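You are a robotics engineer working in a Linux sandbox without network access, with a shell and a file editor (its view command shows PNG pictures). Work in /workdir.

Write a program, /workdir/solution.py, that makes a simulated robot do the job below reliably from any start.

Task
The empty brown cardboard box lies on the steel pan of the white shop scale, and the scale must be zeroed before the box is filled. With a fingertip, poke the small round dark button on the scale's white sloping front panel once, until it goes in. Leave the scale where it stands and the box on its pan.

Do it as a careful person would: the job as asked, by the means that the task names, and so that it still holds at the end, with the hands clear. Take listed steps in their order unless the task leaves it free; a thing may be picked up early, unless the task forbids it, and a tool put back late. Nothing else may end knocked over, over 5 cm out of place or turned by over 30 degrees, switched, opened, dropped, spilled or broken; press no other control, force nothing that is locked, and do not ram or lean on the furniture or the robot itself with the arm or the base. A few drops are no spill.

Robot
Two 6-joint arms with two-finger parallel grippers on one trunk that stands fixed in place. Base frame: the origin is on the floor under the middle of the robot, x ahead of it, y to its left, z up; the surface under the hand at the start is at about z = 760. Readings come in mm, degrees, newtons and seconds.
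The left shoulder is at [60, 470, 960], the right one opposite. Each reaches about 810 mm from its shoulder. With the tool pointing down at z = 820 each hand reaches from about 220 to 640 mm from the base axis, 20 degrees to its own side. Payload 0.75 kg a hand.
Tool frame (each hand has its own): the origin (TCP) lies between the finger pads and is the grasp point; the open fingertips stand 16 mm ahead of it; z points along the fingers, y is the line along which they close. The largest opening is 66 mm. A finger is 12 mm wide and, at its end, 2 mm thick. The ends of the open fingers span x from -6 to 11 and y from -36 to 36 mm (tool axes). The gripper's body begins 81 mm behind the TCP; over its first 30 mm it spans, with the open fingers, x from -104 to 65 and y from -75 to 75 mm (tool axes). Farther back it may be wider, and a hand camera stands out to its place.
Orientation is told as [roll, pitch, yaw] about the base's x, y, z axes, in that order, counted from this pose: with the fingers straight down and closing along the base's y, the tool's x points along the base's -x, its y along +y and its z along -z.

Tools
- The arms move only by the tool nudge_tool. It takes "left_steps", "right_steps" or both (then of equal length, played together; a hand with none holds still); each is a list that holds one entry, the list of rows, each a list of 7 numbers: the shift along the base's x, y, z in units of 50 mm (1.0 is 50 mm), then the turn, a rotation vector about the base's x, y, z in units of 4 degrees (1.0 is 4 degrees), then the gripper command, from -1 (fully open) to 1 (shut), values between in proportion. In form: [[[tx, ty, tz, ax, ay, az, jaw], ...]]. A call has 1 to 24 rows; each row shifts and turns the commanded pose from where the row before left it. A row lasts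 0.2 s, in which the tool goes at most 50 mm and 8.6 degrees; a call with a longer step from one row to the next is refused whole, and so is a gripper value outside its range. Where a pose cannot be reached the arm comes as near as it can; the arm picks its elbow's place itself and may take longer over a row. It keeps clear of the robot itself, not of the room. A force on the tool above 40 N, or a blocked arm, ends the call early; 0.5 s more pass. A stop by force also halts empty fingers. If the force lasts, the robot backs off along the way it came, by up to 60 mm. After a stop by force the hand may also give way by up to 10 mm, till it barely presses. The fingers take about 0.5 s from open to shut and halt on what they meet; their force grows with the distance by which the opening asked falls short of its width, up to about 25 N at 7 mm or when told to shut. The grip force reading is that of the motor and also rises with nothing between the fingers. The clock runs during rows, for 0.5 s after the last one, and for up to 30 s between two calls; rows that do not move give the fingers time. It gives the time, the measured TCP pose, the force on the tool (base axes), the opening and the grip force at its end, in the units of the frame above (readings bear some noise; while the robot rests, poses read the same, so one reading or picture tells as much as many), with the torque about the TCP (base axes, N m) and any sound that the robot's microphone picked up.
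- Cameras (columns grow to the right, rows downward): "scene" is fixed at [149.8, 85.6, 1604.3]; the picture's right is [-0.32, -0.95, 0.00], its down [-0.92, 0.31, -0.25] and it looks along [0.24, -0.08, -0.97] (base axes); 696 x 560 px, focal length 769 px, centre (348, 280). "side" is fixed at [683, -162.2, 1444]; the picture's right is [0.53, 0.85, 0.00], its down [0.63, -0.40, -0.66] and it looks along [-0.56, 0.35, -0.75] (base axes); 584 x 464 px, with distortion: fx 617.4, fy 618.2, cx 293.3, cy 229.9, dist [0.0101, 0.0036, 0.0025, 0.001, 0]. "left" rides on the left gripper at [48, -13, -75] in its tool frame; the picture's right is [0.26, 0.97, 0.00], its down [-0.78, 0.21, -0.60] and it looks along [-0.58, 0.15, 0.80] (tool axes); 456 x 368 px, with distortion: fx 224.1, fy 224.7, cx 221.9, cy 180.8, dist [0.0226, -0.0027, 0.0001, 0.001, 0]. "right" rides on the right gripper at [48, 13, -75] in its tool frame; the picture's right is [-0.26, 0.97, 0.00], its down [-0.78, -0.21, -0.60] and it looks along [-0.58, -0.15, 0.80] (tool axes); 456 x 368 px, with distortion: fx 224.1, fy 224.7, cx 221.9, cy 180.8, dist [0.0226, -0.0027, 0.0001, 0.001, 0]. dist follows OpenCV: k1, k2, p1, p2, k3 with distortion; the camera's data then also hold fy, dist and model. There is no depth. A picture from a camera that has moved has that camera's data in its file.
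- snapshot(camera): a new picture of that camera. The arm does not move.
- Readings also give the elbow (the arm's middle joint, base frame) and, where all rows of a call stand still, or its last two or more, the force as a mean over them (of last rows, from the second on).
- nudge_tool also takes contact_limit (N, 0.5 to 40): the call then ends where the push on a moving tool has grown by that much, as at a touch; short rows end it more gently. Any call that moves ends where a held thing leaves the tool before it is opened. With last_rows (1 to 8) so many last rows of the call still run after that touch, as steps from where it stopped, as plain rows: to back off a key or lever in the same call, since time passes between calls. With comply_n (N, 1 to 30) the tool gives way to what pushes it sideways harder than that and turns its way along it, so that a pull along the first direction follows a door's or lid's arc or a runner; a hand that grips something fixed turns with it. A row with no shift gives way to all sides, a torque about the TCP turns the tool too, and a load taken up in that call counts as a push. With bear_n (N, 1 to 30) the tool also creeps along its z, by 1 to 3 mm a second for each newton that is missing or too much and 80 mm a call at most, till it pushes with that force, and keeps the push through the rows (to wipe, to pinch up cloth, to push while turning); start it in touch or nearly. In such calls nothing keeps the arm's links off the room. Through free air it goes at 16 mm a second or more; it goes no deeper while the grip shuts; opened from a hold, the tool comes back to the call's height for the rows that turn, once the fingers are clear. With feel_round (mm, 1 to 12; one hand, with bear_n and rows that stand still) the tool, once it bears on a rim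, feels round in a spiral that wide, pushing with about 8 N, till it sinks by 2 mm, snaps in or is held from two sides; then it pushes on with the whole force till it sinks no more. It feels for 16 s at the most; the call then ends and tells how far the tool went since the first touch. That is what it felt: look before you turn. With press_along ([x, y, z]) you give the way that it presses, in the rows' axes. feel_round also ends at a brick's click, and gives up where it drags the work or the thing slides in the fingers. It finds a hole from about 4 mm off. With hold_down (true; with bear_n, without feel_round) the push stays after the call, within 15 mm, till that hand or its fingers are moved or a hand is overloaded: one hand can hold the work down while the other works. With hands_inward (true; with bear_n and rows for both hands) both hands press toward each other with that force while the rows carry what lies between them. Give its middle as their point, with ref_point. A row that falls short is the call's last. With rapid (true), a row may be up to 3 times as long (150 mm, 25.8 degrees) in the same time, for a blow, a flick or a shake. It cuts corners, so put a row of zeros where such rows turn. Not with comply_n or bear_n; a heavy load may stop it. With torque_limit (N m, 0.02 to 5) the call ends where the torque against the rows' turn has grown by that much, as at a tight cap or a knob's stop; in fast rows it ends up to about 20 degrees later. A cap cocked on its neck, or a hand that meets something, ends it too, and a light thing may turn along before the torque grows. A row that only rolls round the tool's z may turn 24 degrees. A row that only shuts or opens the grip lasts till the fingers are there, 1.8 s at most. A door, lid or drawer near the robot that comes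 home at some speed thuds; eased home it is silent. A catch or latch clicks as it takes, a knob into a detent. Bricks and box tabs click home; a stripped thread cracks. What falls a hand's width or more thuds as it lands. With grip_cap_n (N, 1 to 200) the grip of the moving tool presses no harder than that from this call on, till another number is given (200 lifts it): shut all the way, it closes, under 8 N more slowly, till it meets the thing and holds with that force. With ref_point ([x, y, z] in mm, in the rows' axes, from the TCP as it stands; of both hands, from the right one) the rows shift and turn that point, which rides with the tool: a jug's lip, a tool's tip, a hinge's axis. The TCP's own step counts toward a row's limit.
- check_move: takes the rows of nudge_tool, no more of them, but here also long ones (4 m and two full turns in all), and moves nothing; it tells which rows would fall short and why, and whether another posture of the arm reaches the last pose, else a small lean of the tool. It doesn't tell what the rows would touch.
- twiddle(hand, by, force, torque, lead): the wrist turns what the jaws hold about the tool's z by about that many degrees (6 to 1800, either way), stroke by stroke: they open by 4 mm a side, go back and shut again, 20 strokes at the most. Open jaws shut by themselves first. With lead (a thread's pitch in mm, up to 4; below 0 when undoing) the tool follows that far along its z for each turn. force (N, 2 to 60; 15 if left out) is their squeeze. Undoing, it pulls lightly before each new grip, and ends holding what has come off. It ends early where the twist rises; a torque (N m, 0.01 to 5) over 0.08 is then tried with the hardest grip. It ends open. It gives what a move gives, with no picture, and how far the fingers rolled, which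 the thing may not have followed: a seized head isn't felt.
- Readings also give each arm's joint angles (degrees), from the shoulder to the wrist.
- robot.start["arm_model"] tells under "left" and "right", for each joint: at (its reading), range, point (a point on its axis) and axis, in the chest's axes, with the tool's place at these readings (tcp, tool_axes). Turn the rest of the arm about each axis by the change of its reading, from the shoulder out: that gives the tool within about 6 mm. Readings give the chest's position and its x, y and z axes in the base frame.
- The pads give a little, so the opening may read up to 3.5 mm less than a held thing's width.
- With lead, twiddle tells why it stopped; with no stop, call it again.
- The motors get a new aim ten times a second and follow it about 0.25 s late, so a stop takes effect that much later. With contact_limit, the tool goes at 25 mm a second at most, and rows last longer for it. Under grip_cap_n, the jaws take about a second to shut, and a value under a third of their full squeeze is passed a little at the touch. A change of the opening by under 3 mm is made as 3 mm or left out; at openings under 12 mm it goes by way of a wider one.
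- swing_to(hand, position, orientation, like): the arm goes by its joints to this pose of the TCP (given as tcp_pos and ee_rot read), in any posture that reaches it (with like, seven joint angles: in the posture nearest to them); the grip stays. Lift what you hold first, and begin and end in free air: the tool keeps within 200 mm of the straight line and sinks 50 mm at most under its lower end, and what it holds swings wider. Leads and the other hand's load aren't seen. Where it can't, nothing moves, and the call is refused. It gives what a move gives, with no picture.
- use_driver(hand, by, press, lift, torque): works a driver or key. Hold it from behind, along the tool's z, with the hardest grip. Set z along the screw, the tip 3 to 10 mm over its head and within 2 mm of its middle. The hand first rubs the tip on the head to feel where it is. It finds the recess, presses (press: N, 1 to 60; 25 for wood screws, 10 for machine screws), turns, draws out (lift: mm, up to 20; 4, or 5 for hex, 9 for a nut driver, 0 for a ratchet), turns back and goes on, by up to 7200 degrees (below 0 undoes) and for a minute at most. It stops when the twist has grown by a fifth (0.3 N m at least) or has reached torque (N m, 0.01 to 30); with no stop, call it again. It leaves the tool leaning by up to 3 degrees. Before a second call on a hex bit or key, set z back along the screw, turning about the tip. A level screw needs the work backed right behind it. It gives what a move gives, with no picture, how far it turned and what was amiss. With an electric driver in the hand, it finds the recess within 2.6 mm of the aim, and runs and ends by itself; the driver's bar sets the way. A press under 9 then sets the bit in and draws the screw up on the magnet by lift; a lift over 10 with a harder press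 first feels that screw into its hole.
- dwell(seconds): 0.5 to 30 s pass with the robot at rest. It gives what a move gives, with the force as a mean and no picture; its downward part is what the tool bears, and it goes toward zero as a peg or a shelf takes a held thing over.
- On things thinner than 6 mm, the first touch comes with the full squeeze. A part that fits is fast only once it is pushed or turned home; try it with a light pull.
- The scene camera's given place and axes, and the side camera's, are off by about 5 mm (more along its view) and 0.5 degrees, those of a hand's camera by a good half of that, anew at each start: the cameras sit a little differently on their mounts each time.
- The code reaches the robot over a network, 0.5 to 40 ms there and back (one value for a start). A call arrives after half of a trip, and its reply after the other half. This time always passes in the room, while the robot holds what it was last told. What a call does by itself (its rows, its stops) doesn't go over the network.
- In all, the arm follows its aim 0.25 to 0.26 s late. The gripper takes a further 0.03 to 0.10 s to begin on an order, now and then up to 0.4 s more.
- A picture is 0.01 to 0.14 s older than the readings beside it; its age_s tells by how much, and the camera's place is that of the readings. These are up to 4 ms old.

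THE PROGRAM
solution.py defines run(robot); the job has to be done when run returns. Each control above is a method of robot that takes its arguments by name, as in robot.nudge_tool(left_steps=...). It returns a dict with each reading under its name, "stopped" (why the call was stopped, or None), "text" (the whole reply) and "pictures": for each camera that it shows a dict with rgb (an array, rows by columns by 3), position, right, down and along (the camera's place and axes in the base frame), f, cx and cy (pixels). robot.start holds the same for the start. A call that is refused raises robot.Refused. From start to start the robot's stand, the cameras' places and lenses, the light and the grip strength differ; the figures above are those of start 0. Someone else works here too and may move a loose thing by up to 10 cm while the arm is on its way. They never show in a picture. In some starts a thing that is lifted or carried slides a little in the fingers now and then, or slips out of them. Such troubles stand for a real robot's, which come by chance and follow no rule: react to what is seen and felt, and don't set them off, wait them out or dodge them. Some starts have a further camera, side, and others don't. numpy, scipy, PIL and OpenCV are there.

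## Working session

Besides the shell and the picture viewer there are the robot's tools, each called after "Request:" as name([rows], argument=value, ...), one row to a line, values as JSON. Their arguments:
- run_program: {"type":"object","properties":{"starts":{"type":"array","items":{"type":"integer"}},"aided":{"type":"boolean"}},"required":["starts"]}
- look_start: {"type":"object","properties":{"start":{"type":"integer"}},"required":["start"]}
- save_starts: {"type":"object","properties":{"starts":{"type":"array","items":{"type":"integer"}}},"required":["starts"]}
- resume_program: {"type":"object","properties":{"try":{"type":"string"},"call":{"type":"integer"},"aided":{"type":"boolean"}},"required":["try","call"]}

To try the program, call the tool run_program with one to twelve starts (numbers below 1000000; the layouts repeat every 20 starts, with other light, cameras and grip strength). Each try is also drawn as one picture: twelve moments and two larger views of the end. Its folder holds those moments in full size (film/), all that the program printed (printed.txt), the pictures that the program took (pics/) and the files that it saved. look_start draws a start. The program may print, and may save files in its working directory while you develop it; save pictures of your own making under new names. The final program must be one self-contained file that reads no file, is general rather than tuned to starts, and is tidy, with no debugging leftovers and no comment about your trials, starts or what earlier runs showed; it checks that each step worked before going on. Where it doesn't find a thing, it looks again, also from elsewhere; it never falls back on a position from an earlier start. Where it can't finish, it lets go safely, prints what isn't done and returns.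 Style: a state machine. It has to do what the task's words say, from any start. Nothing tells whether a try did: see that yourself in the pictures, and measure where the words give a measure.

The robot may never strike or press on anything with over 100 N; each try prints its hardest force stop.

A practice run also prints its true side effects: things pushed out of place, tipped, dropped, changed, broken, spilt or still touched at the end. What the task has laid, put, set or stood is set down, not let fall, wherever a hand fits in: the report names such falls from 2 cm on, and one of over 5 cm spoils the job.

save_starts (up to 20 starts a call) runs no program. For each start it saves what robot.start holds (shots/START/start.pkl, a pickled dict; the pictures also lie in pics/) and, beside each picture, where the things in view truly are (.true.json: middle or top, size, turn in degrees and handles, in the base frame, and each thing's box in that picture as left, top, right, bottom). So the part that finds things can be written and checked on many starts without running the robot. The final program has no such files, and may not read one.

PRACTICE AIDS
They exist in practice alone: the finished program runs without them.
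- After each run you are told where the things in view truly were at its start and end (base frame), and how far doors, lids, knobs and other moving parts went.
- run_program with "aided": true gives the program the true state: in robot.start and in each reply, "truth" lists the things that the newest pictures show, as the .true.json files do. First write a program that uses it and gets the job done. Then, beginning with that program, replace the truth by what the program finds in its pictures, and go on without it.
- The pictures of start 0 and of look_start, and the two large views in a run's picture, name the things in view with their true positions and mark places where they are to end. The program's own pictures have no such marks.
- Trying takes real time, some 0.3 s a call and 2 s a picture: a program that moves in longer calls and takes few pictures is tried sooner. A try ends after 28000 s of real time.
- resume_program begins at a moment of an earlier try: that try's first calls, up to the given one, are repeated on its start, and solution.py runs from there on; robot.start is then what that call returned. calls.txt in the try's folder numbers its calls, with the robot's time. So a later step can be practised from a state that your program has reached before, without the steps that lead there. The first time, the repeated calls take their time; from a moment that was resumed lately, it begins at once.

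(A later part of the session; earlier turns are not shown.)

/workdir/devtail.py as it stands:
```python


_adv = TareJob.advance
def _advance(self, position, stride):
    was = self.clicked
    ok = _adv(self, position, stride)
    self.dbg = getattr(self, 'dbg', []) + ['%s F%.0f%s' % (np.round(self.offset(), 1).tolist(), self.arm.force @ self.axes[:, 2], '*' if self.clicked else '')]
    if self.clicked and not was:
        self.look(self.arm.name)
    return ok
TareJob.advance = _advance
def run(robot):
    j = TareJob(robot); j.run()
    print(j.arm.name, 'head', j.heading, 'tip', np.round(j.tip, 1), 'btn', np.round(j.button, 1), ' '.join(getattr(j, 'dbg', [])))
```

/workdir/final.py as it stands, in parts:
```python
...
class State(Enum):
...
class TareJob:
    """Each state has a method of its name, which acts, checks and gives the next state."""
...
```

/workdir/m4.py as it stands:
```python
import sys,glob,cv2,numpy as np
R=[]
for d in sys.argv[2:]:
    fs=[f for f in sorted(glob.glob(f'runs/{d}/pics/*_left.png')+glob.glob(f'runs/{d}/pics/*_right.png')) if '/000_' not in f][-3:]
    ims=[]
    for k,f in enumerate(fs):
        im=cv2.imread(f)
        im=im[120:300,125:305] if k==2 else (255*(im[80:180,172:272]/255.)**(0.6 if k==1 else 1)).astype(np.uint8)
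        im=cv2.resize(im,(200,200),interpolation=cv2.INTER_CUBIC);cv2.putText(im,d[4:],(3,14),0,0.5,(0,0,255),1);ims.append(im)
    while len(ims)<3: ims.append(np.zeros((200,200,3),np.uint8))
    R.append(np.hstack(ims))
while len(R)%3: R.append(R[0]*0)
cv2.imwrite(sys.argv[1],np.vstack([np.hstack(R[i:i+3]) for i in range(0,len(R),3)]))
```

View /workdir/v/a.png

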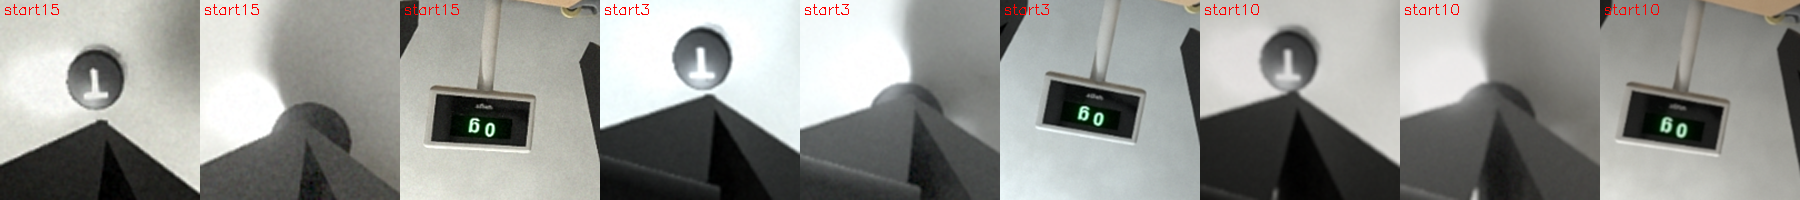

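View /workdir/runs/007_start15/film.png

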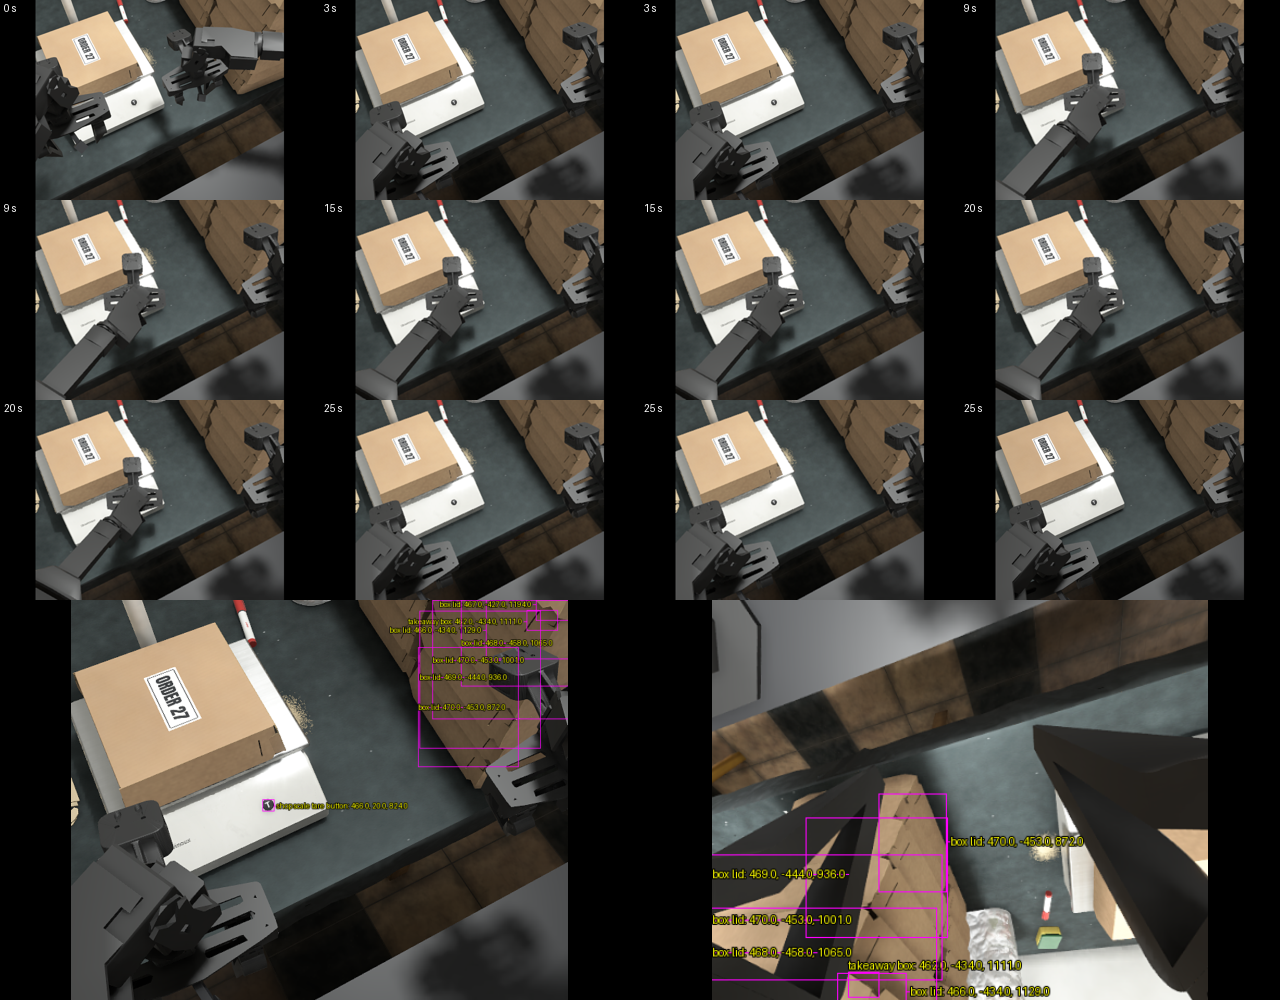

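Request:
run_program(starts=[2000,2001,2002,2003,2004,2005,2006,2007,2008])

```text
start 2000: the program ran to its end; ended at 25 s after 26 calls; force stops 0; side effects: none; picture: runs/008_start2000/film.png
truly, at the start (base frame, mm): shop scale tare button middle [416.0, 20.0, 824.0], slid to -0.0 (shut 0.0, open 2.0); box lid middle [590.0, 84.0, 913.0], turned to -0.0 degrees (shut 0.0, open 98.0); box lid middle [419.0, -444.0, 936.0], turned to -0.0 degrees (shut 0.0, open 98.0); box lid middle [421.0, -453.0, 1001.0], turned to -0.0 degrees (shut 0.0, open 98.0); shop scale middle [570.0, 80.0, 970.0], turned -90.0 degrees; takeaway box middle [416.0, -444.0, 918.0], turned 177.0 degrees; box lid middle [420.0, -453.0, 872.0], turned to -0.0 degrees (shut 0.0, open 98.0); takeaway box middle [417.0, -453.0, 853.0], turned 178.0 degrees; lid right corner tab middle [577.0, 323.0, 761.0], turned to 0.0 degrees (shut 85.0, open 0.0); lid right corner tab middle [583.0, 318.0, 763.0], turned to 0.0 degrees (shut 85.0, open 0.0); box lid middle [422.0, -446.0, 808.0], turned to -0.0 degrees (shut 0.0, open 98.0); takeaway box middle [418.0, -446.0, 789.0], turned 176.0 degrees; lid right flap middle [583.0, 454.0, 763.0], turned to 0.0 degrees (shut 73.0, open 0.0); lid right flap middle [578.0, 459.0, 761.0], turned to 0.0 degrees (shut 73.0, open 0.0)
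truly, at the end (base frame, mm): shop scale tare button middle [416.0, 20.0, 824.0], slid to -0.0 (shut 0.0, open 2.0); box lid middle [416.0, -434.0, 1129.0], turned to -0.0 degrees (shut 0.0, open 98.0); box lid middle [418.0, -458.0, 1065.0], turned to -0.0 degrees (shut 0.0, open 98.0); box lid middle [421.0, -453.0, 1001.0], turned to -0.0 degrees (shut 0.0, open 98.0); box lid middle [419.0, -444.0, 936.0], turned to -0.0 degrees (shut 0.0, open 98.0); box lid middle [420.0, -453.0, 872.0], turned to -0.0 degrees (shut 0.0, open 98.0); box lid middle [590.0, 84.0, 913.0], turned to -0.0 degrees (shut 0.0, open 98.0); box lid middle [422.0, -446.0, 808.0], turned to -0.0 degrees (shut 0.0, open 98.0)
truly, parts that move: shop scale tare button slides from 0 (shut) to 2 (open) mm: -0 at the start, -0 to 2 on the way, -0 at the end; box lid turns from 0 (shut) to 98 (open) degrees: -0 at the start, -0 to -0 on the way, -0 at the end; box lid turns from 0 (shut) to 98 (open) degrees: -0 at the start, -0 to -0 on the way, -0 at the end; box lid turns from 0 (shut) to 98 (open) degrees: -0 at the start, -0 to -0 on the way, -0 at the end; box lid turns from 0 (shut) to 98 (open) degrees: -0 at the start, -0 to -0 on the way, -0 at the end; lid right corner tab turns from 85 (shut) to 0 (open) degrees: 0 at the start, 0 to 0 on the way, 0 at the end; lid right corner tab turns from 85 (shut) to 0 (open) degrees: 0 at the start, 0 to 0 on the way, 0 at the end; box lid turns from 0 (shut) to 98 (open) degrees: -0 at the start, -0 to -0 on the way, -0 at the end
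Done: the button was poked and the display reads 0.
left head 0.5 tip [ 3.  -0.7 16.3] btn [418.7  26.6 821.7] [-2.1, -1.3, 84.9] F-6 [-5.0, -2.1, 57.7] F-8 [-1.3, -0.6, 41.4] F-8 [-0.4, 0.5, 25.1] F-9 [0.3, 0.3, 14.1] F-10 [1.1, -0.3, 9.2] F-9 [0.8, 0.4, 6.1] F-9 [-0.7, 0.7, 1.9] F-11 [0.1, 0.5, -0.7] F-13* [0.8, 1.5, -1.1] F-15*

start 2001: the program ran to its end; ended at 25 s after 25 calls; force stops 0; side effects: none; picture: runs/008_start2001/film.png
truly, at the start (base frame, mm): shop scale tare button middle [516.0, 20.0, 824.0], slid to -0.0 (shut 0.0, open 2.0); box lid middle [519.0, -444.0, 936.0], turned to -0.0 degrees (shut 0.0, open 98.0); box lid middle [520.0, -453.0, 1001.0], turned to -0.0 degrees (shut 0.0, open 98.0); takeaway box middle [516.0, -453.0, 982.0], turned 176.0 degrees; box lid middle [520.0, -453.0, 872.0], turned to -0.0 degrees (shut 0.0, open 98.0); box lid middle [522.0, -446.0, 808.0], turned to -0.0 degrees (shut 0.0, open 98.0); box lid middle [690.0, 84.0, 913.0], turned to -0.0 degrees (shut 0.0, open 98.0); order box middle [690.0, 80.0, 894.0], turned -90.0 degrees; shop scale middle [670.0, 80.0, 970.0], turned -90.0 degrees; lid right corner tab middle [677.0, 323.0, 761.0], turned to 0.0 degrees (shut 85.0, open 0.0)
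truly, at the end (base frame, mm): shop scale tare button middle [516.0, 20.0, 824.0], slid to -0.0 (shut 0.0, open 2.0); box lid middle [518.0, -458.0, 1065.0], turned to -0.0 degrees (shut 0.0, open 98.0); box lid middle [520.0, -453.0, 1001.0], turned to -0.0 degrees (shut 0.0, open 98.0); box lid middle [519.0, -444.0, 936.0], turned to -0.0 degrees (shut 0.0, open 98.0)
truly, parts that move: shop scale tare button slides from 0 (shut) to 2 (open) mm: -0 at the start, -0 to 2 on the way, -0 at the end; box lid turns from 0 (shut) to 98 (open) degrees: -0 at the start, -0 to -0 on the way, -0 at the end; box lid turns from 0 (shut) to 98 (open) degrees: -0 at the start, -0 to -0 on the way, -0 at the end; box lid turns from 0 (shut) to 98 (open) degrees: -0 at the start, -0 to -0 on the way, -0 at the end; box lid turns from 0 (shut) to 98 (open) degrees: -0 at the start, -0 to -0 on the way, -0 at the end; box lid turns from 0 (shut) to 98 (open) degrees: -0 at the start, -0 to -0 on the way, -0 at the end; lid right corner tab turns from 85 (shut) to 0 (open) degrees: 0 at the start, 0 to 0 on the way, 0 at the end; lid right corner tab turns from 85 (shut) to 0 (open) degrees: 0 at the start, 0 to 0 on the way, 0 at the end
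Done: the button was poked and the display reads 0.
left head 0.5 tip [ 3.5  0.6 16.3] btn [520.1  21.2 818.3] [-7.4, -1.4, 81.4] F-10 [-1.1, -0.3, 57.8] F-10 [-1.1, 0.2, 41.7] F-11 [-0.4, 0.4, 24.6] F-11 [-1.5, -1.3, 12.3] F-13 [-0.5, 0.0, 9.6] F-12 [0.2, 0.3, 7.1] F-14 [0.9, 0.5, 5.1] F-17* [2.2, 1.5, 4.7] F-21*

start 2002: the program ran to its end; ended at 23 s after 25 calls; force stops 0; side effects: none; picture: runs/008_start2002/film.png
truly, at the start (base frame, mm): shop scale tare button middle [466.0, 20.0, 824.0], slid to -0.0 (shut 0.0, open 2.0); box lid middle [466.0, -434.0, 1129.0], turned to -0.0 degrees (shut 0.0, open 98.0); box lid middle [471.0, -453.0, 1001.0], turned to -0.0 degrees (shut 0.0, open 98.0); box lid middle [469.0, -444.0, 936.0], turned to -0.0 degrees (shut 0.0, open 98.0); box lid middle [468.0, -458.0, 1065.0], turned to -0.0 degrees (shut 0.0, open 98.0); takeaway box middle [466.0, -444.0, 918.0], turned 177.0 degrees; box lid middle [470.0, -453.0, 872.0], turned to -0.0 degrees (shut 0.0, open 98.0); box lid middle [640.0, 84.0, 913.0], turned to -0.0 degrees (shut 0.0, open 98.0); order box middle [640.0, 81.0, 894.0], turned -90.0 degrees; shop scale middle [620.0, 80.0, 970.0], turned -90.0 degrees; box lid middle [472.0, -446.0, 808.0], turned to -0.0 degrees (shut 0.0, open 98.0)
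truly, at the end (base frame, mm): shop scale tare button middle [466.0, 20.0, 824.0], slid to -0.0 (shut 0.0, open 2.0); box lid middle [466.0, -434.0, 1129.0], turned to -0.0 degrees (shut 0.0, open 98.0); box lid middle [468.0, -458.0, 1065.0], turned to -0.0 degrees (shut 0.0, open 98.0); box lid middle [471.0, -453.0, 1001.0], turned to -0.0 degrees (shut 0.0, open 98.0); box lid middle [469.0, -444.0, 936.0], turned to -0.0 degrees (shut 0.0, open 98.0); box lid middle [470.0, -453.0, 872.0], turned to -0.0 degrees (shut 0.0, open 98.0)
truly, parts that move: shop scale tare button slides from 0 (shut) to 2 (open) mm: -0 at the start, -0 to 2 on the way, -0 at the end; box lid turns from 0 (shut) to 98 (open) degrees: -0 at the start, -0 to -0 on the way, -0 at the end; box lid turns from 0 (shut) to 98 (open) degrees: -0 at the start, -0 to -0 on the way, -0 at the end; box lid turns from 0 (shut) to 98 (open) degrees: -0 at the start, -0 to -0 on the way, -0 at the end; box lid turns from 0 (shut) to 98 (open) degrees: -0 at the start, -0 to -0 on the way, -0 at the end; box lid turns from 0 (shut) to 98 (open) degrees: -0 at the start, -0 to -0 on the way, -0 at the end; box lid turns from 0 (shut) to 98 (open) degrees: -0 at the start, -0 to -0 on the way, -0 at the end; box lid turns from 0 (shut) to 98 (open) degrees: -0 at the start, -0 to -0 on the way, -0 at the end
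Done: the button was poked and the display reads 0.
left head -0.5 tip [ 1.4 -1.  15.7] btn [470.2  13.3 823.2] [-7.2, -2.9, 83.3] F-7 [-2.8, 0.2, 58.4] F-9 [-0.5, -1.1, 41.6] F-9 [0.3, 0.2, 24.7] F-10 [-0.3, -0.6, 12.7] F-11 [-0.1, -0.1, 9.2] F-10 [-0.5, 0.3, 6.5] F-12 [0.5, 0.8, 4.7] F-16* [1.4, 1.8, 4.5] F-19*

start 2003: the simulator could not run this start; take another

start 2004: the program ran to its end; ended at 23 s after 25 calls; force stops 0; side effects: none; picture: runs/008_start2004/film.png
truly, at the start (base frame, mm): shop scale tare button middle [516.0, 20.0, 824.0], slid to -0.0 (shut 0.0, open 2.0); box lid middle [519.0, -444.0, 936.0], turned to -0.0 degrees (shut 0.0, open 98.0); box lid middle [521.0, -453.0, 1001.0], turned to -0.0 degrees (shut 0.0, open 98.0); box lid middle [516.0, -434.0, 1129.0], turned to -0.0 degrees (shut 0.0, open 98.0); box lid middle [518.0, -458.0, 1065.0], turned to -0.0 degrees (shut 0.0, open 98.0); takeaway box middle [517.0, -453.0, 982.0], turned 176.0 degrees; takeaway box middle [516.0, -444.0, 918.0], turned 177.0 degrees; box lid middle [520.0, -453.0, 872.0], turned to -0.0 degrees (shut 0.0, open 98.0); box lid middle [518.0, -427.0, 1194.0], turned to -0.0 degrees (shut 0.0, open 98.0); box lid middle [690.0, 84.0, 913.0], turned to -0.0 degrees (shut 0.0, open 98.0); box lid middle [522.0, -446.0, 808.0], turned to -0.0 degrees (shut 0.0, open 98.0); shop scale middle [670.0, 80.0, 970.0], turned -90.0 degrees; takeaway box middle [518.0, -446.0, 789.0], turned 176.0 degrees
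truly, at the end (base frame, mm): shop scale tare button middle [516.0, 20.0, 824.0], slid to -0.0 (shut 0.0, open 2.0); box lid middle [516.0, -434.0, 1129.0], turned to -0.0 degrees (shut 0.0, open 98.0); box lid middle [518.0, -427.0, 1194.0], turned to -0.0 degrees (shut 0.0, open 98.0); box lid middle [518.0, -458.0, 1065.0], turned to -0.0 degrees (shut 0.0, open 98.0); box lid middle [521.0, -453.0, 1001.0], turned to -0.0 degrees (shut 0.0, open 98.0); box lid middle [519.0, -444.0, 936.0], turned to -0.0 degrees (shut 0.0, open 98.0)
truly, parts that move: shop scale tare button slides from 0 (shut) to 2 (open) mm: -0 at the start, -0 to 2 on the way, -0 at the end; box lid turns from 0 (shut) to 98 (open) degrees: -0 at the start, -0 to -0 on the way, -0 at the end; box lid turns from 0 (shut) to 98 (open) degrees: -0 at the start, -0 to -0 on the way, -0 at the end; box lid turns from 0 (shut) to 98 (open) degrees: -0 at the start, -0 to -0 on the way, -0 at the end; box lid turns from 0 (shut) to 98 (open) degrees: -0 at the start, -0 to -0 on the way, -0 at the end; box lid turns from 0 (shut) to 98 (open) degrees: -0 at the start, -0 to -0 on the way, -0 at the end; box lid turns from 0 (shut) to 98 (open) degrees: -0 at the start, -0 to -0 on the way, -0 at the end; box lid turns from 0 (shut) to 98 (open) degrees: -0 at the start, -0 to -0 on the way, -0 at the end
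Done: the button was poked and the display reads 0.
left head 0.5 tip [ 0.7 -0.5 15.3] btn [520.   17.1 825.5] [-3.3, -1.4, 80.9] F-8 [-2.2, -0.7, 58.6] F-9 [-0.5, 0.7, 42.2] F-10 [0.0, 0.3, 25.1] F-11 [0.1, 0.3, 13.0] F-11 [-0.5, -0.2, 9.0] F-12 [-1.6, 0.2, 5.6] F-12 [0.1, -0.0, 2.8] F-12* [0.5, 0.3, 1.8] F-15*

start 2005: the program ran to its end; ended at 22 s after 24 calls; force stops 0; side effects: none; picture: runs/008_start2005/film.png
truly, at the start (base frame, mm): shop scale tare button middle [466.0, 20.0, 824.0], slid to -0.0 (shut 0.0, open 2.0); box lid middle [466.0, -434.0, 1129.0], turned to -0.0 degrees (shut 0.0, open 98.0); takeaway box middle [463.0, -434.0, 1111.0], turned 176.0 degrees; takeaway box middle [464.0, -427.0, 1175.0], turned 177.0 degrees; box lid middle [468.0, -427.0, 1194.0], turned to -0.0 degrees (shut 0.0, open 98.0); box lid middle [468.0, -458.0, 1065.0], turned to -0.0 degrees (shut 0.0, open 98.0); box lid middle [471.0, -453.0, 1001.0], turned to -0.0 degrees (shut 0.0, open 98.0); box lid middle [640.0, 84.0, 913.0], turned to -0.0 degrees (shut 0.0, open 98.0); box lid middle [469.0, -444.0, 936.0], turned to -0.0 degrees (shut 0.0, open 98.0); takeaway box middle [467.0, -453.0, 982.0], turned 176.0 degrees; order box middle [640.0, 81.0, 894.0], turned -90.0 degrees; shop scale middle [620.0, 80.0, 970.0], turned -90.0 degrees; box lid middle [470.0, -453.0, 872.0], turned to -0.0 degrees (shut 0.0, open 98.0); box lid middle [472.0, -446.0, 808.0], turned to -0.0 degrees (shut 0.0, open 98.0)
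truly, at the end (base frame, mm): shop scale tare button middle [466.0, 20.0, 824.0], slid to -0.0 (shut 0.0, open 2.0); box lid middle [466.0, -434.0, 1129.0], turned to -0.0 degrees (shut 0.0, open 98.0); takeaway box middle [463.0, -434.0, 1111.0], turned 176.0 degrees; box lid middle [468.0, -427.0, 1194.0], turned to -0.0 degrees (shut 0.0, open 98.0); takeaway box middle [464.0, -427.0, 1175.0], turned 177.0 degrees; box lid middle [468.0, -458.0, 1065.0], turned to -0.0 degrees (shut 0.0, open 98.0); box lid middle [471.0, -453.0, 1001.0], turned to -0.0 degrees (shut 0.0, open 98.0); box lid middle [469.0, -444.0, 936.0], turned to -0.0 degrees (shut 0.0, open 98.0); takeaway box middle [467.0, -453.0, 982.0], turned 176.0 degrees; box lid middle [470.0, -453.0, 872.0], turned to -0.0 degrees (shut 0.0, open 98.0)
truly, parts that move: shop scale tare button slides from 0 (shut) to 2 (open) mm: -0 at the start, -0 to 2 on the way, -0 at the end; box lid turns from 0 (shut) to 98 (open) degrees: -0 at the start, -0 to -0 on the way, -0 at the end; box lid turns from 0 (shut) to 98 (open) degrees: -0 at the start, -0 to -0 on the way, -0 at the end; box lid turns from 0 (shut) to 98 (open) degrees: -0 at the start, -0 to -0 on the way, -0 at the end; box lid turns from 0 (shut) to 98 (open) degrees: -0 at the start, -0 to -0 on the way, -0 at the end; box lid turns from 0 (shut) to 98 (open) degrees: -0 at the start, -0 to -0 on the way, -0 at the end; box lid turns from 0 (shut) to 98 (open) degrees: -0 at the start, -0 to -0 on the way, -0 at the end; box lid turns from 0 (shut) to 98 (open) degrees: -0 at the start, -0 to -0 on the way, -0 at the end
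Done: the button was poked and the display reads 0.
left head -0.5 tip [ 2.5 -1.8 16.2] btn [469.8  21.5 818.3] [-6.3, -1.8, 83.9] F-9 [-0.6, 0.0, 59.3] F-9 [-0.3, -1.2, 42.5] F-9 [-0.4, 1.3, 24.7] F-8 [-0.8, 0.2, 12.9] F-10 [-0.9, 0.4, 9.0] F-10 [-0.9, 0.5, 5.9] F-12* [-1.0, 0.4, 4.6] F-14*

start 2006: the program ran to its end; ended at 23 s after 25 calls; force stops 0; side effects: none; picture: runs/008_start2006/film.png
truly, at the start (base frame, mm): shop scale tare button middle [416.0, 20.0, 824.0], slid to -0.0 (shut 0.0, open 2.0); box lid middle [590.0, 84.0, 913.0], turned to -0.0 degrees (shut 0.0, open 98.0); order box middle [590.0, 80.0, 894.0], turned -90.0 degrees; shop scale middle [570.0, 80.0, 970.0], turned -90.0 degrees; lid right corner tab middle [577.0, 323.0, 761.0], turned to 0.0 degrees (shut 85.0, open 0.0); lid right corner tab middle [583.0, 318.0, 763.0], turned to 0.0 degrees (shut 85.0, open 0.0); box lid middle [416.0, -434.0, 1129.0], turned to -0.0 degrees (shut 0.0, open 98.0); box lid middle [420.0, -453.0, 1001.0], turned to -0.0 degrees (shut 0.0, open 98.0); box lid middle [419.0, -444.0, 936.0], turned to -0.0 degrees (shut 0.0, open 98.0); box lid middle [418.0, -458.0, 1065.0], turned to -0.0 degrees (shut 0.0, open 98.0); box lid middle [417.0, -427.0, 1194.0], turned to -0.0 degrees (shut 0.0, open 98.0); takeaway box middle [415.0, -444.0, 918.0], turned 177.0 degrees; box lid middle [420.0, -453.0, 872.0], turned to -0.0 degrees (shut 0.0, open 98.0); lid right flap middle [583.0, 454.0, 763.0], turned to 0.0 degrees (shut 73.0, open 0.0); lid right flap middle [578.0, 459.0, 761.0], turned to 0.0 degrees (shut 73.0, open 0.0); takeaway box middle [416.0, -453.0, 853.0], turned 178.0 degrees
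truly, at the end (base frame, mm): shop scale tare button middle [416.0, 20.0, 824.0], slid to -0.0 (shut 0.0, open 2.0); box lid middle [416.0, -434.0, 1129.0], turned to -0.0 degrees (shut 0.0, open 98.0); box lid middle [417.0, -427.0, 1194.0], turned to -0.0 degrees (shut 0.0, open 98.0); box lid middle [418.0, -458.0, 1065.0], turned to -0.0 degrees (shut 0.0, open 98.0); box lid middle [420.0, -453.0, 1001.0], turned to -0.0 degrees (shut 0.0, open 98.0); box lid middle [419.0, -444.0, 936.0], turned to -0.0 degrees (shut 0.0, open 98.0); box lid middle [420.0, -453.0, 872.0], turned to -0.0 degrees (shut 0.0, open 98.0); box lid middle [590.0, 84.0, 913.0], turned to -0.0 degrees (shut 0.0, open 98.0); box lid middle [422.0, -446.0, 808.0], turned to -0.0 degrees (shut 0.0, open 98.0); order box middle [590.0, 80.0, 894.0], turned -90.0 degrees
truly, parts that move: shop scale tare button slides from 0 (shut) to 2 (open) mm: -0 at the start, -0 to 2 on the way, -0 at the end; box lid turns from 0 (shut) to 98 (open) degrees: -0 at the start, -0 to -0 on the way, -0 at the end; lid right corner tab turns from 85 (shut) to 0 (open) degrees: 0 at the start, 0 to 0 on the way, 0 at the end; lid right corner tab turns from 85 (shut) to 0 (open) degrees: 0 at the start, 0 to 0 on the way, 0 at the end; box lid turns from 0 (shut) to 98 (open) degrees: -0 at the start, -0 to -0 on the way, -0 at the end; box lid turns from 0 (shut) to 98 (open) degrees: -0 at the start, -0 to -0 on the way, -0 at the end; box lid turns from 0 (shut) to 98 (open) degrees: -0 at the start, -0 to -0 on the way, -0 at the end; box lid turns from 0 (shut) to 98 (open) degrees: -0 at the start, -0 to -0 on the way, -0 at the end
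Done: the button was poked and the display reads 0.
left head 0.5 tip [ 3.9  1.2 16.4] btn [413.9  18.5 821.6] [-3.2, -2.8, 83.0] F-7 [-2.7, -1.8, 58.7] F-8 [0.0, 0.0, 42.0] F-7 [-0.7, 0.2, 25.1] F-8 [0.7, 0.5, 13.5] F-9 [0.7, -0.6, 9.0] F-8 [0.4, -0.4, 5.3] F-10 [0.6, -0.1, 2.7] F-10* [1.4, 0.5, 1.7] F-13*

start 2007: the program ran to its end; ended at 25 s after 27 calls; force stops 0; side effects: none; picture: runs/008_start2007/film.png
truly, at the start (base frame, mm): shop scale tare button middle [516.0, 20.0, 824.0], slid to -0.0 (shut 0.0, open 2.0); box lid middle [516.0, -434.0, 1129.0], turned to -0.0 degrees (shut 0.0, open 98.0); box lid middle [520.0, -453.0, 1001.0], turned to -0.0 degrees (shut 0.0, open 98.0); box lid middle [519.0, -444.0, 936.0], turned to -0.0 degrees (shut 0.0, open 98.0); box lid middle [518.0, -458.0, 1065.0], turned to -0.0 degrees (shut 0.0, open 98.0); takeaway box middle [514.0, -458.0, 1046.0], turned 177.0 degrees; box lid middle [517.0, -427.0, 1194.0], turned to -0.0 degrees (shut 0.0, open 98.0); box lid middle [520.0, -453.0, 872.0], turned to -0.0 degrees (shut 0.0, open 98.0); box lid middle [522.0, -446.0, 808.0], turned to -0.0 degrees (shut 0.0, open 98.0)
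truly, at the end (base frame, mm): shop scale tare button middle [516.0, 20.0, 824.0], slid to -0.0 (shut 0.0, open 2.0); box lid middle [516.0, -434.0, 1129.0], turned to -0.0 degrees (shut 0.0, open 98.0); box lid middle [517.0, -427.0, 1194.0], turned to -0.0 degrees (shut 0.0, open 98.0); box lid middle [518.0, -458.0, 1065.0], turned to -0.0 degrees (shut 0.0, open 98.0); box lid middle [520.0, -453.0, 1001.0], turned to -0.0 degrees (shut 0.0, open 98.0); box lid middle [519.0, -444.0, 936.0], turned to -0.0 degrees (shut 0.0, open 98.0)
truly, parts that move: shop scale tare button slides from 0 (shut) to 2 (open) mm: -0 at the start, -0 to 2 on the way, -0 at the end; box lid turns from 0 (shut) to 98 (open) degrees: -0 at the start, -0 to -0 on the way, -0 at the end; box lid turns from 0 (shut) to 98 (open) degrees: -0 at the start, -0 to -0 on the way, -0 at the end; box lid turns from 0 (shut) to 98 (open) degrees: -0 at the start, -0 to -0 on the way, -0 at the end; box lid turns from 0 (shut) to 98 (open) degrees: -0 at the start, -0 to -0 on the way, -0 at the end; box lid turns from 0 (shut) to 98 (open) degrees: -0 at the start, -0 to -0 on the way, -0 at the end; box lid turns from 0 (shut) to 98 (open) degrees: -0 at the start, -0 to -0 on the way, -0 at the end; box lid turns from 0 (shut) to 98 (open) degrees: -0 at the start, -0 to -0 on the way, -0 at the end
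Done: the button was poked and the display reads 0.
left head -0.5 tip [ 3.3 -2.6 16.7] btn [512.7  21.5 824.5] [-5.8, -2.6, 82.2] F-9 [-1.4, 0.5, 58.5] F-9 [-1.1, 0.6, 42.3] F-12 [-1.4, 0.3, 24.2] F-12 [-0.3, 0.3, 13.2] F-12 [-0.4, 0.6, 10.1] F-11 [0.1, 0.5, 6.3] F-10 [-1.1, 0.2, 1.7] F-12 [-1.1, 0.1, -1.7] F-11 [-0.7, 0.0, -4.8] F-14* [0.3, 0.8, -5.4] F-16*

start 2008: the program ran to its end; ended at 24 s after 25 calls; force stops 0; side effects: none; picture: runs/008_start2008/film.png
truly, at the start (base frame, mm): shop scale tare button middle [466.0, 20.0, 824.0], slid to -0.0 (shut 0.0, open 2.0); box lid middle [640.0, 84.0, 913.0], turned to -0.0 degrees (shut 0.0, open 98.0); order box middle [640.0, 81.0, 894.0], turned -90.0 degrees; shop scale middle [620.0, 80.0, 970.0], turned -90.0 degrees; box lid middle [466.0, -434.0, 1129.0], turned to -0.0 degrees (shut 0.0, open 98.0); takeaway box middle [463.0, -434.0, 1111.0], turned 176.0 degrees; box lid middle [468.0, -458.0, 1065.0], turned to -0.0 degrees (shut 0.0, open 98.0); box lid middle [471.0, -453.0, 1001.0], turned to -0.0 degrees (shut 0.0, open 98.0); takeaway box middle [465.0, -458.0, 1046.0], turned 177.0 degrees; box lid middle [469.0, -444.0, 936.0], turned to -0.0 degrees (shut 0.0, open 98.0); takeaway box middle [467.0, -453.0, 982.0], turned 176.0 degrees; lid right corner tab middle [627.0, 323.0, 761.0], turned to 0.0 degrees (shut 85.0, open 0.0); lid right corner tab middle [633.0, 318.0, 763.0], turned to 0.0 degrees (shut 85.0, open 0.0)
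truly, at the end (base frame, mm): shop scale tare button middle [466.0, 20.0, 824.0], slid to -0.0 (shut 0.0, open 2.0); box lid middle [466.0, -434.0, 1129.0], turned to -0.0 degrees (shut 0.0, open 98.0); takeaway box middle [463.0, -434.0, 1111.0], turned 176.0 degrees; box lid middle [468.0, -458.0, 1065.0], turned to -0.0 degrees (shut 0.0, open 98.0); box lid middle [471.0, -453.0, 1001.0], turned to -0.0 degrees (shut 0.0, open 98.0); takeaway box middle [465.0, -458.0, 1046.0], turned 177.0 degrees; box lid middle [469.0, -444.0, 936.0], turned to -0.0 degrees (shut 0.0, open 98.0); takeaway box middle [467.0, -453.0, 982.0], turned 176.0 degrees; box lid middle [470.0, -453.0, 872.0], turned to -0.0 degrees (shut 0.0, open 98.0)
truly, parts that move: shop scale tare button slides from 0 (shut) to 2 (open) mm: -0 at the start, -0 to 2 on the way, -0 at the end; box lid turns from 0 (shut) to 98 (open) degrees: -0 at the start, -0 to -0 on the way, -0 at the end; box lid turns from 0 (shut) to 98 (open) degrees: -0 at the start, -0 to -0 on the way, -0 at the end; box lid turns from 0 (shut) to 98 (open) degrees: -0 at the start, -0 to -0 on the way, -0 at the end; box lid turns from 0 (shut) to 98 (open) degrees: -0 at the start, -0 to -0 on the way, -0 at the end; box lid turns from 0 (shut) to 98 (open) degrees: -0 at the start, -0 to -0 on the way, -0 at the end; lid right corner tab turns from 85 (shut) to 0 (open) degrees: 0 at the start, 0 to 0 on the way, 0 at the end; lid right corner tab turns from 85 (shut) to 0 (open) degrees: 0 at the start, 0 to 0 on the way, 0 at the end
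Done: the button was poked and the display reads 0.
left head 0.5 tip [ 0.5  0.8 15. ] btn [472.2  20.4 822.6] [-6.4, -0.4, 81.4] F-7 [-3.0, 0.1, 58.9] F-9 [-0.4, -0.5, 42.0] F-10 [-0.9, -0.2, 24.9] F-10 [-0.3, -0.5, 13.0] F-11 [-0.1, -0.5, 8.8] F-11 [-0.2, 0.0, 5.3] F-11 [0.4, 0.2, 2.8] F-14* [1.8, 1.4, 2.4] F-16*
```

```bash
cd /workdir && python3 m4.py v/a.png 008_start2000 008_start2001 008_start2002 008_start2004 008_start2005 008_start2006 008_start2007 008_start2008; cat runs/008_start2001/calls.txt | cut -c1-200
```

```text
1 1.6 s nudge_tool
2 3.5 s nudge_tool
3 3.5 s snapshot
4 3.9 s check_move
5 4.0 s check_move
6 6.5 s nudge_tool
7 6.5 s snapshot
8 9.2 s nudge_tool
9 9.2 s snapshot
10 10.6 s nudge_tool
11 10.6 s snapshot
12 11.8 s nudge_tool
13 11.9 s snapshot
14 13.8 s nudge_tool
15 15.2 s nudge_tool
16 15.9 s nudge_tool
17 17.1 s nudge_tool
18 18.2 s nudge_tool
19 18.2 s snapshot
20 19.0 s nudge_tool
21 20.3 s nudge_tool
22 20.3 s check_move
23 22.1 s nudge_tool
24 22.1 s snapshot
25 24.7 s nudge_tool
```

View /workdir/v/a.png

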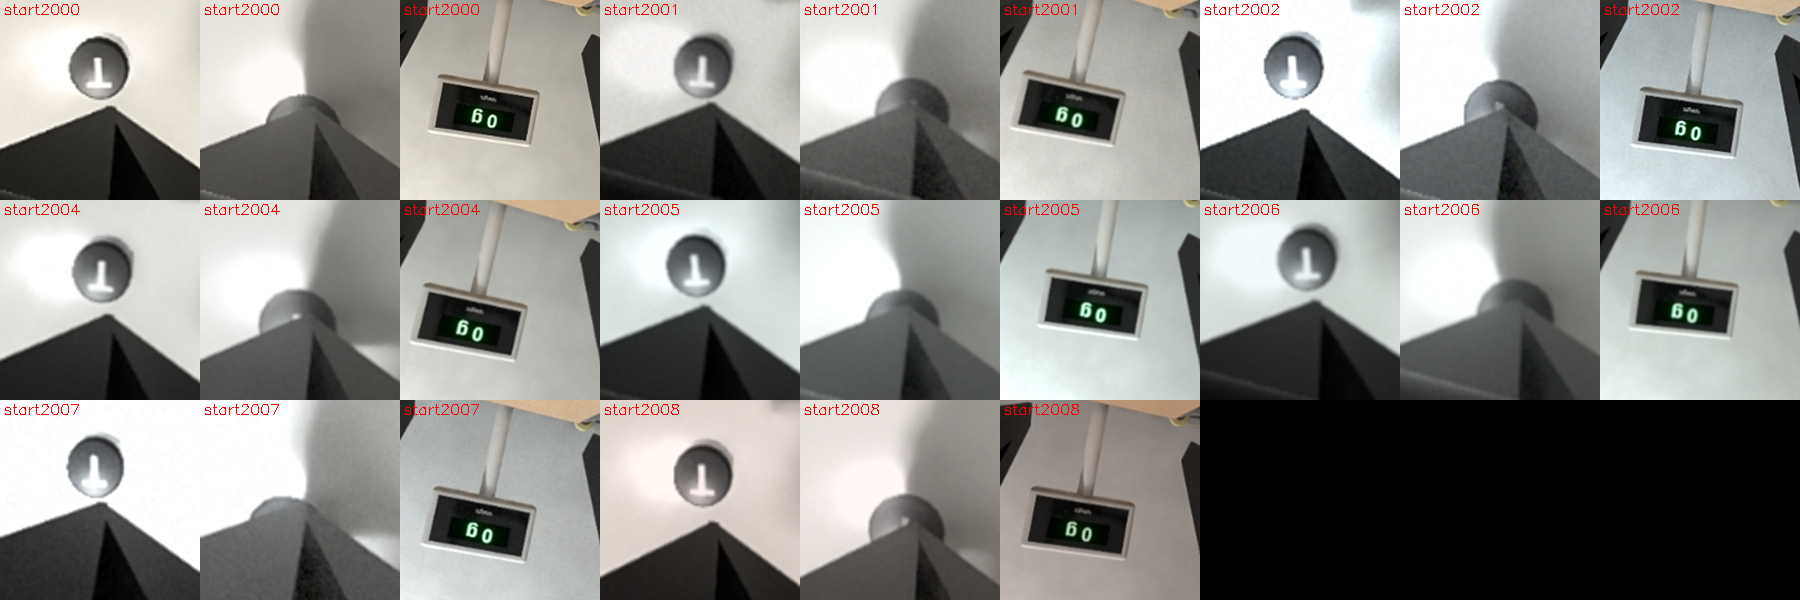

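```bash
cd /workdir && cat > tailA.py <<'E'

TareJob.survey = lambda self: State.SEARCH
_plan = TareJob.plan
def plan(self):
    print('survey btn', np.round(self.button), self.heading)
    arms = self.arms; self.arms = arms[1:]
    s = _plan(self); self.arms = arms
    print('axes', np.round(self.axes[:, 2], 2), s)
    return s
TareJob.plan = plan
E
cat final.py devtail.py tailA.py > solution.py
```

```text
(no output)
```

Request:
run_program(starts=[2000,2001])

```text
start 2000: the program ran to its end; ended at 31 s after 37 calls; force stops 0; side effects: none; picture: runs/009_start2000/film.png
truly, at the start (base frame, mm): shop scale tare button middle [416.0, 20.0, 824.0], slid to -0.0 (shut 0.0, open 2.0); box lid middle [590.0, 84.0, 913.0], turned to -0.0 degrees (shut 0.0, open 98.0); box lid middle [419.0, -444.0, 936.0], turned to -0.0 degrees (shut 0.0, open 98.0); box lid middle [421.0, -453.0, 1001.0], turned to -0.0 degrees (shut 0.0, open 98.0); shop scale middle [570.0, 80.0, 970.0], turned -90.0 degrees; takeaway box middle [416.0, -444.0, 918.0], turned 177.0 degrees; box lid middle [420.0, -453.0, 872.0], turned to -0.0 degrees (shut 0.0, open 98.0); takeaway box middle [417.0, -453.0, 853.0], turned 178.0 degrees; lid right corner tab middle [577.0, 323.0, 761.0], turned to 0.0 degrees (shut 85.0, open 0.0); lid right corner tab middle [583.0, 318.0, 763.0], turned to 0.0 degrees (shut 85.0, open 0.0); box lid middle [422.0, -446.0, 808.0], turned to -0.0 degrees (shut 0.0, open 98.0); takeaway box middle [418.0, -446.0, 789.0], turned 176.0 degrees; lid right flap middle [583.0, 454.0, 763.0], turned to 0.0 degrees (shut 73.0, open 0.0); lid right flap middle [578.0, 459.0, 761.0], turned to 0.0 degrees (shut 73.0, open 0.0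)
truly, at the end (base frame, mm): shop scale tare button middle [416.0, 20.0, 824.0], slid to -0.0 (shut 0.0, open 2.0); box lid middle [416.0, -434.0, 1129.0], turned to -0.0 degrees (shut 0.0, open 98.0); box lid middle [418.0, -458.0, 1065.0], turned to -0.0 degrees (shut 0.0, open 98.0); box lid middle [421.0, -453.0, 1001.0], turned to -0.0 degrees (shut 0.0, open 98.0); box lid middle [419.0, -444.0, 936.0], turned to -0.0 degrees (shut 0.0, open 98.0); box lid middle [420.0, -453.0, 872.0], turned to -0.0 degrees (shut 0.0, open 98.0); box lid middle [590.0, 84.0, 913.0], turned to -0.0 degrees (shut 0.0, open 98.0); box lid middle [422.0, -446.0, 808.0], turned to -0.0 degrees (shut 0.0, open 98.0)
truly, parts that move: shop scale tare button slides from 0 (shut) to 2 (open) mm: -0 at the start, -0 to 2 on the way, -0 at the end; box lid turns from 0 (shut) to 98 (open) degrees: -0 at the start, -0 to -0 on the way, -0 at the end; box lid turns from 0 (shut) to 98 (open) degrees: -0 at the start, -0 to -0 on the way, -0 at the end; box lid turns from 0 (shut) to 98 (open) degrees: -0 at the start, -0 to -0 on the way, -0 at the end; box lid turns from 0 (shut) to 98 (open) degrees: -0 at the start, -0 to -0 on the way, -0 at the end; lid right corner tab turns from 85 (shut) to 0 (open) degrees: 0 at the start, 0 to 0 on the way, 0 at the end; lid right corner tab turns from 85 (shut) to 0 (open) degrees: 0 at the start, 0 to 0 on the way, 0 at the end; box lid turns from 0 (shut) to 98 (open) degrees: -0 at the start, -0 to -0 on the way, -0 at the end
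survey btn [413.  32. 826.] 0.5
axes [ 0.48  0.18 -0.86] State.SIGHT
Done: the button was poked and the display reads 0.
right head 0.5 tip [ 3.8 -3.1 16.1] btn [414.3  12.5 821.7] [1.2, -1.7, 85.6] F-4 [-5.0, 3.1, 57.1] F-9 [-1.2, 0.7, 41.6] F-9 [-0.3, 0.4, 24.7] F-10 [-1.5, 0.3, 12.9] F-9 [-2.0, 0.4, 9.0] F-9 [-2.2, 0.3, 5.7] F-10 [-1.6, 0.5, 2.3] F-10 [-0.7, -0.2, -1.0] F-13* [0.2, -1.4, -1.6] F-15*

start 2001: the program ran to its end; ended at 34 s after 39 calls; force stops 0; side effects: none; picture: runs/009_start2001/film.png
truly, at the start (base frame, mm): shop scale tare button middle [516.0, 20.0, 824.0], slid to -0.0 (shut 0.0, open 2.0); box lid middle [519.0, -444.0, 936.0], turned to -0.0 degrees (shut 0.0, open 98.0); box lid middle [520.0, -453.0, 1001.0], turned to -0.0 degrees (shut 0.0, open 98.0); takeaway box middle [516.0, -453.0, 982.0], turned 176.0 degrees; box lid middle [520.0, -453.0, 872.0], turned to -0.0 degrees (shut 0.0, open 98.0); box lid middle [522.0, -446.0, 808.0], turned to -0.0 degrees (shut 0.0, open 98.0); box lid middle [690.0, 84.0, 913.0], turned to -0.0 degrees (shut 0.0, open 98.0); order box middle [690.0, 80.0, 894.0], turned -90.0 degrees; shop scale middle [670.0, 80.0, 970.0], turned -90.0 degrees; lid right corner tab middle [677.0, 323.0, 761.0], turned to 0.0 degrees (shut 85.0, open 0.0)
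truly, at the end (base frame, mm): shop scale tare button middle [516.0, 20.0, 824.0], slid to -0.0 (shut 0.0, open 2.0); box lid middle [518.0, -458.0, 1065.0], turned to -0.0 degrees (shut 0.0, open 98.0); box lid middle [520.0, -453.0, 1001.0], turned to -0.0 degrees (shut 0.0, open 98.0); box lid middle [519.0, -444.0, 936.0], turned to -0.0 degrees (shut 0.0, open 98.0)
truly, parts that move: shop scale tare button slides from 0 (shut) to 2 (open) mm: -0 at the start, -0 to 2 on the way, -0 at the end; box lid turns from 0 (shut) to 98 (open) degrees: -0 at the start, -0 to -0 on the way, -0 at the end; box lid turns from 0 (shut) to 98 (open) degrees: -0 at the start, -0 to -0 on the way, -0 at the end; box lid turns from 0 (shut) to 98 (open) degrees: -0 at the start, -0 to -0 on the way, -0 at the end; box lid turns from 0 (shut) to 98 (open) degrees: -0 at the start, -0 to -0 on the way, -0 at the end; box lid turns from 0 (shut) to 98 (open) degrees: -0 at the start, -0 to -0 on the way, -0 at the end; lid right corner tab turns from 85 (shut) to 0 (open) degrees: 0 at the start, 0 to 0 on the way, 0 at the end; box lid turns from 0 (shut) to 98 (open) degrees: -0 at the start, -0 to -0 on the way, -0 at the end
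survey btn [509.   7. 817.] -0.5
axes [ 0.49  0.17 -0.86] State.SIGHT
Done: the button was poked and the display reads 0.
right head -0.5 tip [ 4.3  3.  17.2] btn [511.1  30.7 826.7] [-1.8, 0.8, 83.1] F-9 [-0.8, -0.7, 58.0] F-9 [-2.0, -0.3, 41.4] F-11 [0.6, -0.5, 25.7] F-11 [0.9, 0.9, 11.2] F-13 [-0.4, 1.5, 8.0] F-13 [0.3, 1.6, 5.3] F-11 [0.8, 0.3, 0.9] F-13 [1.1, 0.3, -1.2] F-15* [1.9, -0.5, -1.9] F-19*
```

```bash
cd /workdir && cat > tailB.py <<'E'

_survey = TareJob.survey
def survey(self):
    s = _survey(self)
    if self.attempts == 1:
        self.button = self.button + [60, 80, 0]
    return s
TareJob.survey = survey
_aim = TareJob.aim
def aim(self):
    s = _aim(self)
    if s is State.POKE and not hasattr(self, 'missed'):
        self.missed = True
        self.button = self.button + [0, 18, 0]
    return s
TareJob.aim = aim
E
cat final.py devtail.py tailB.py > solution.py
```

```text
(no output)
```

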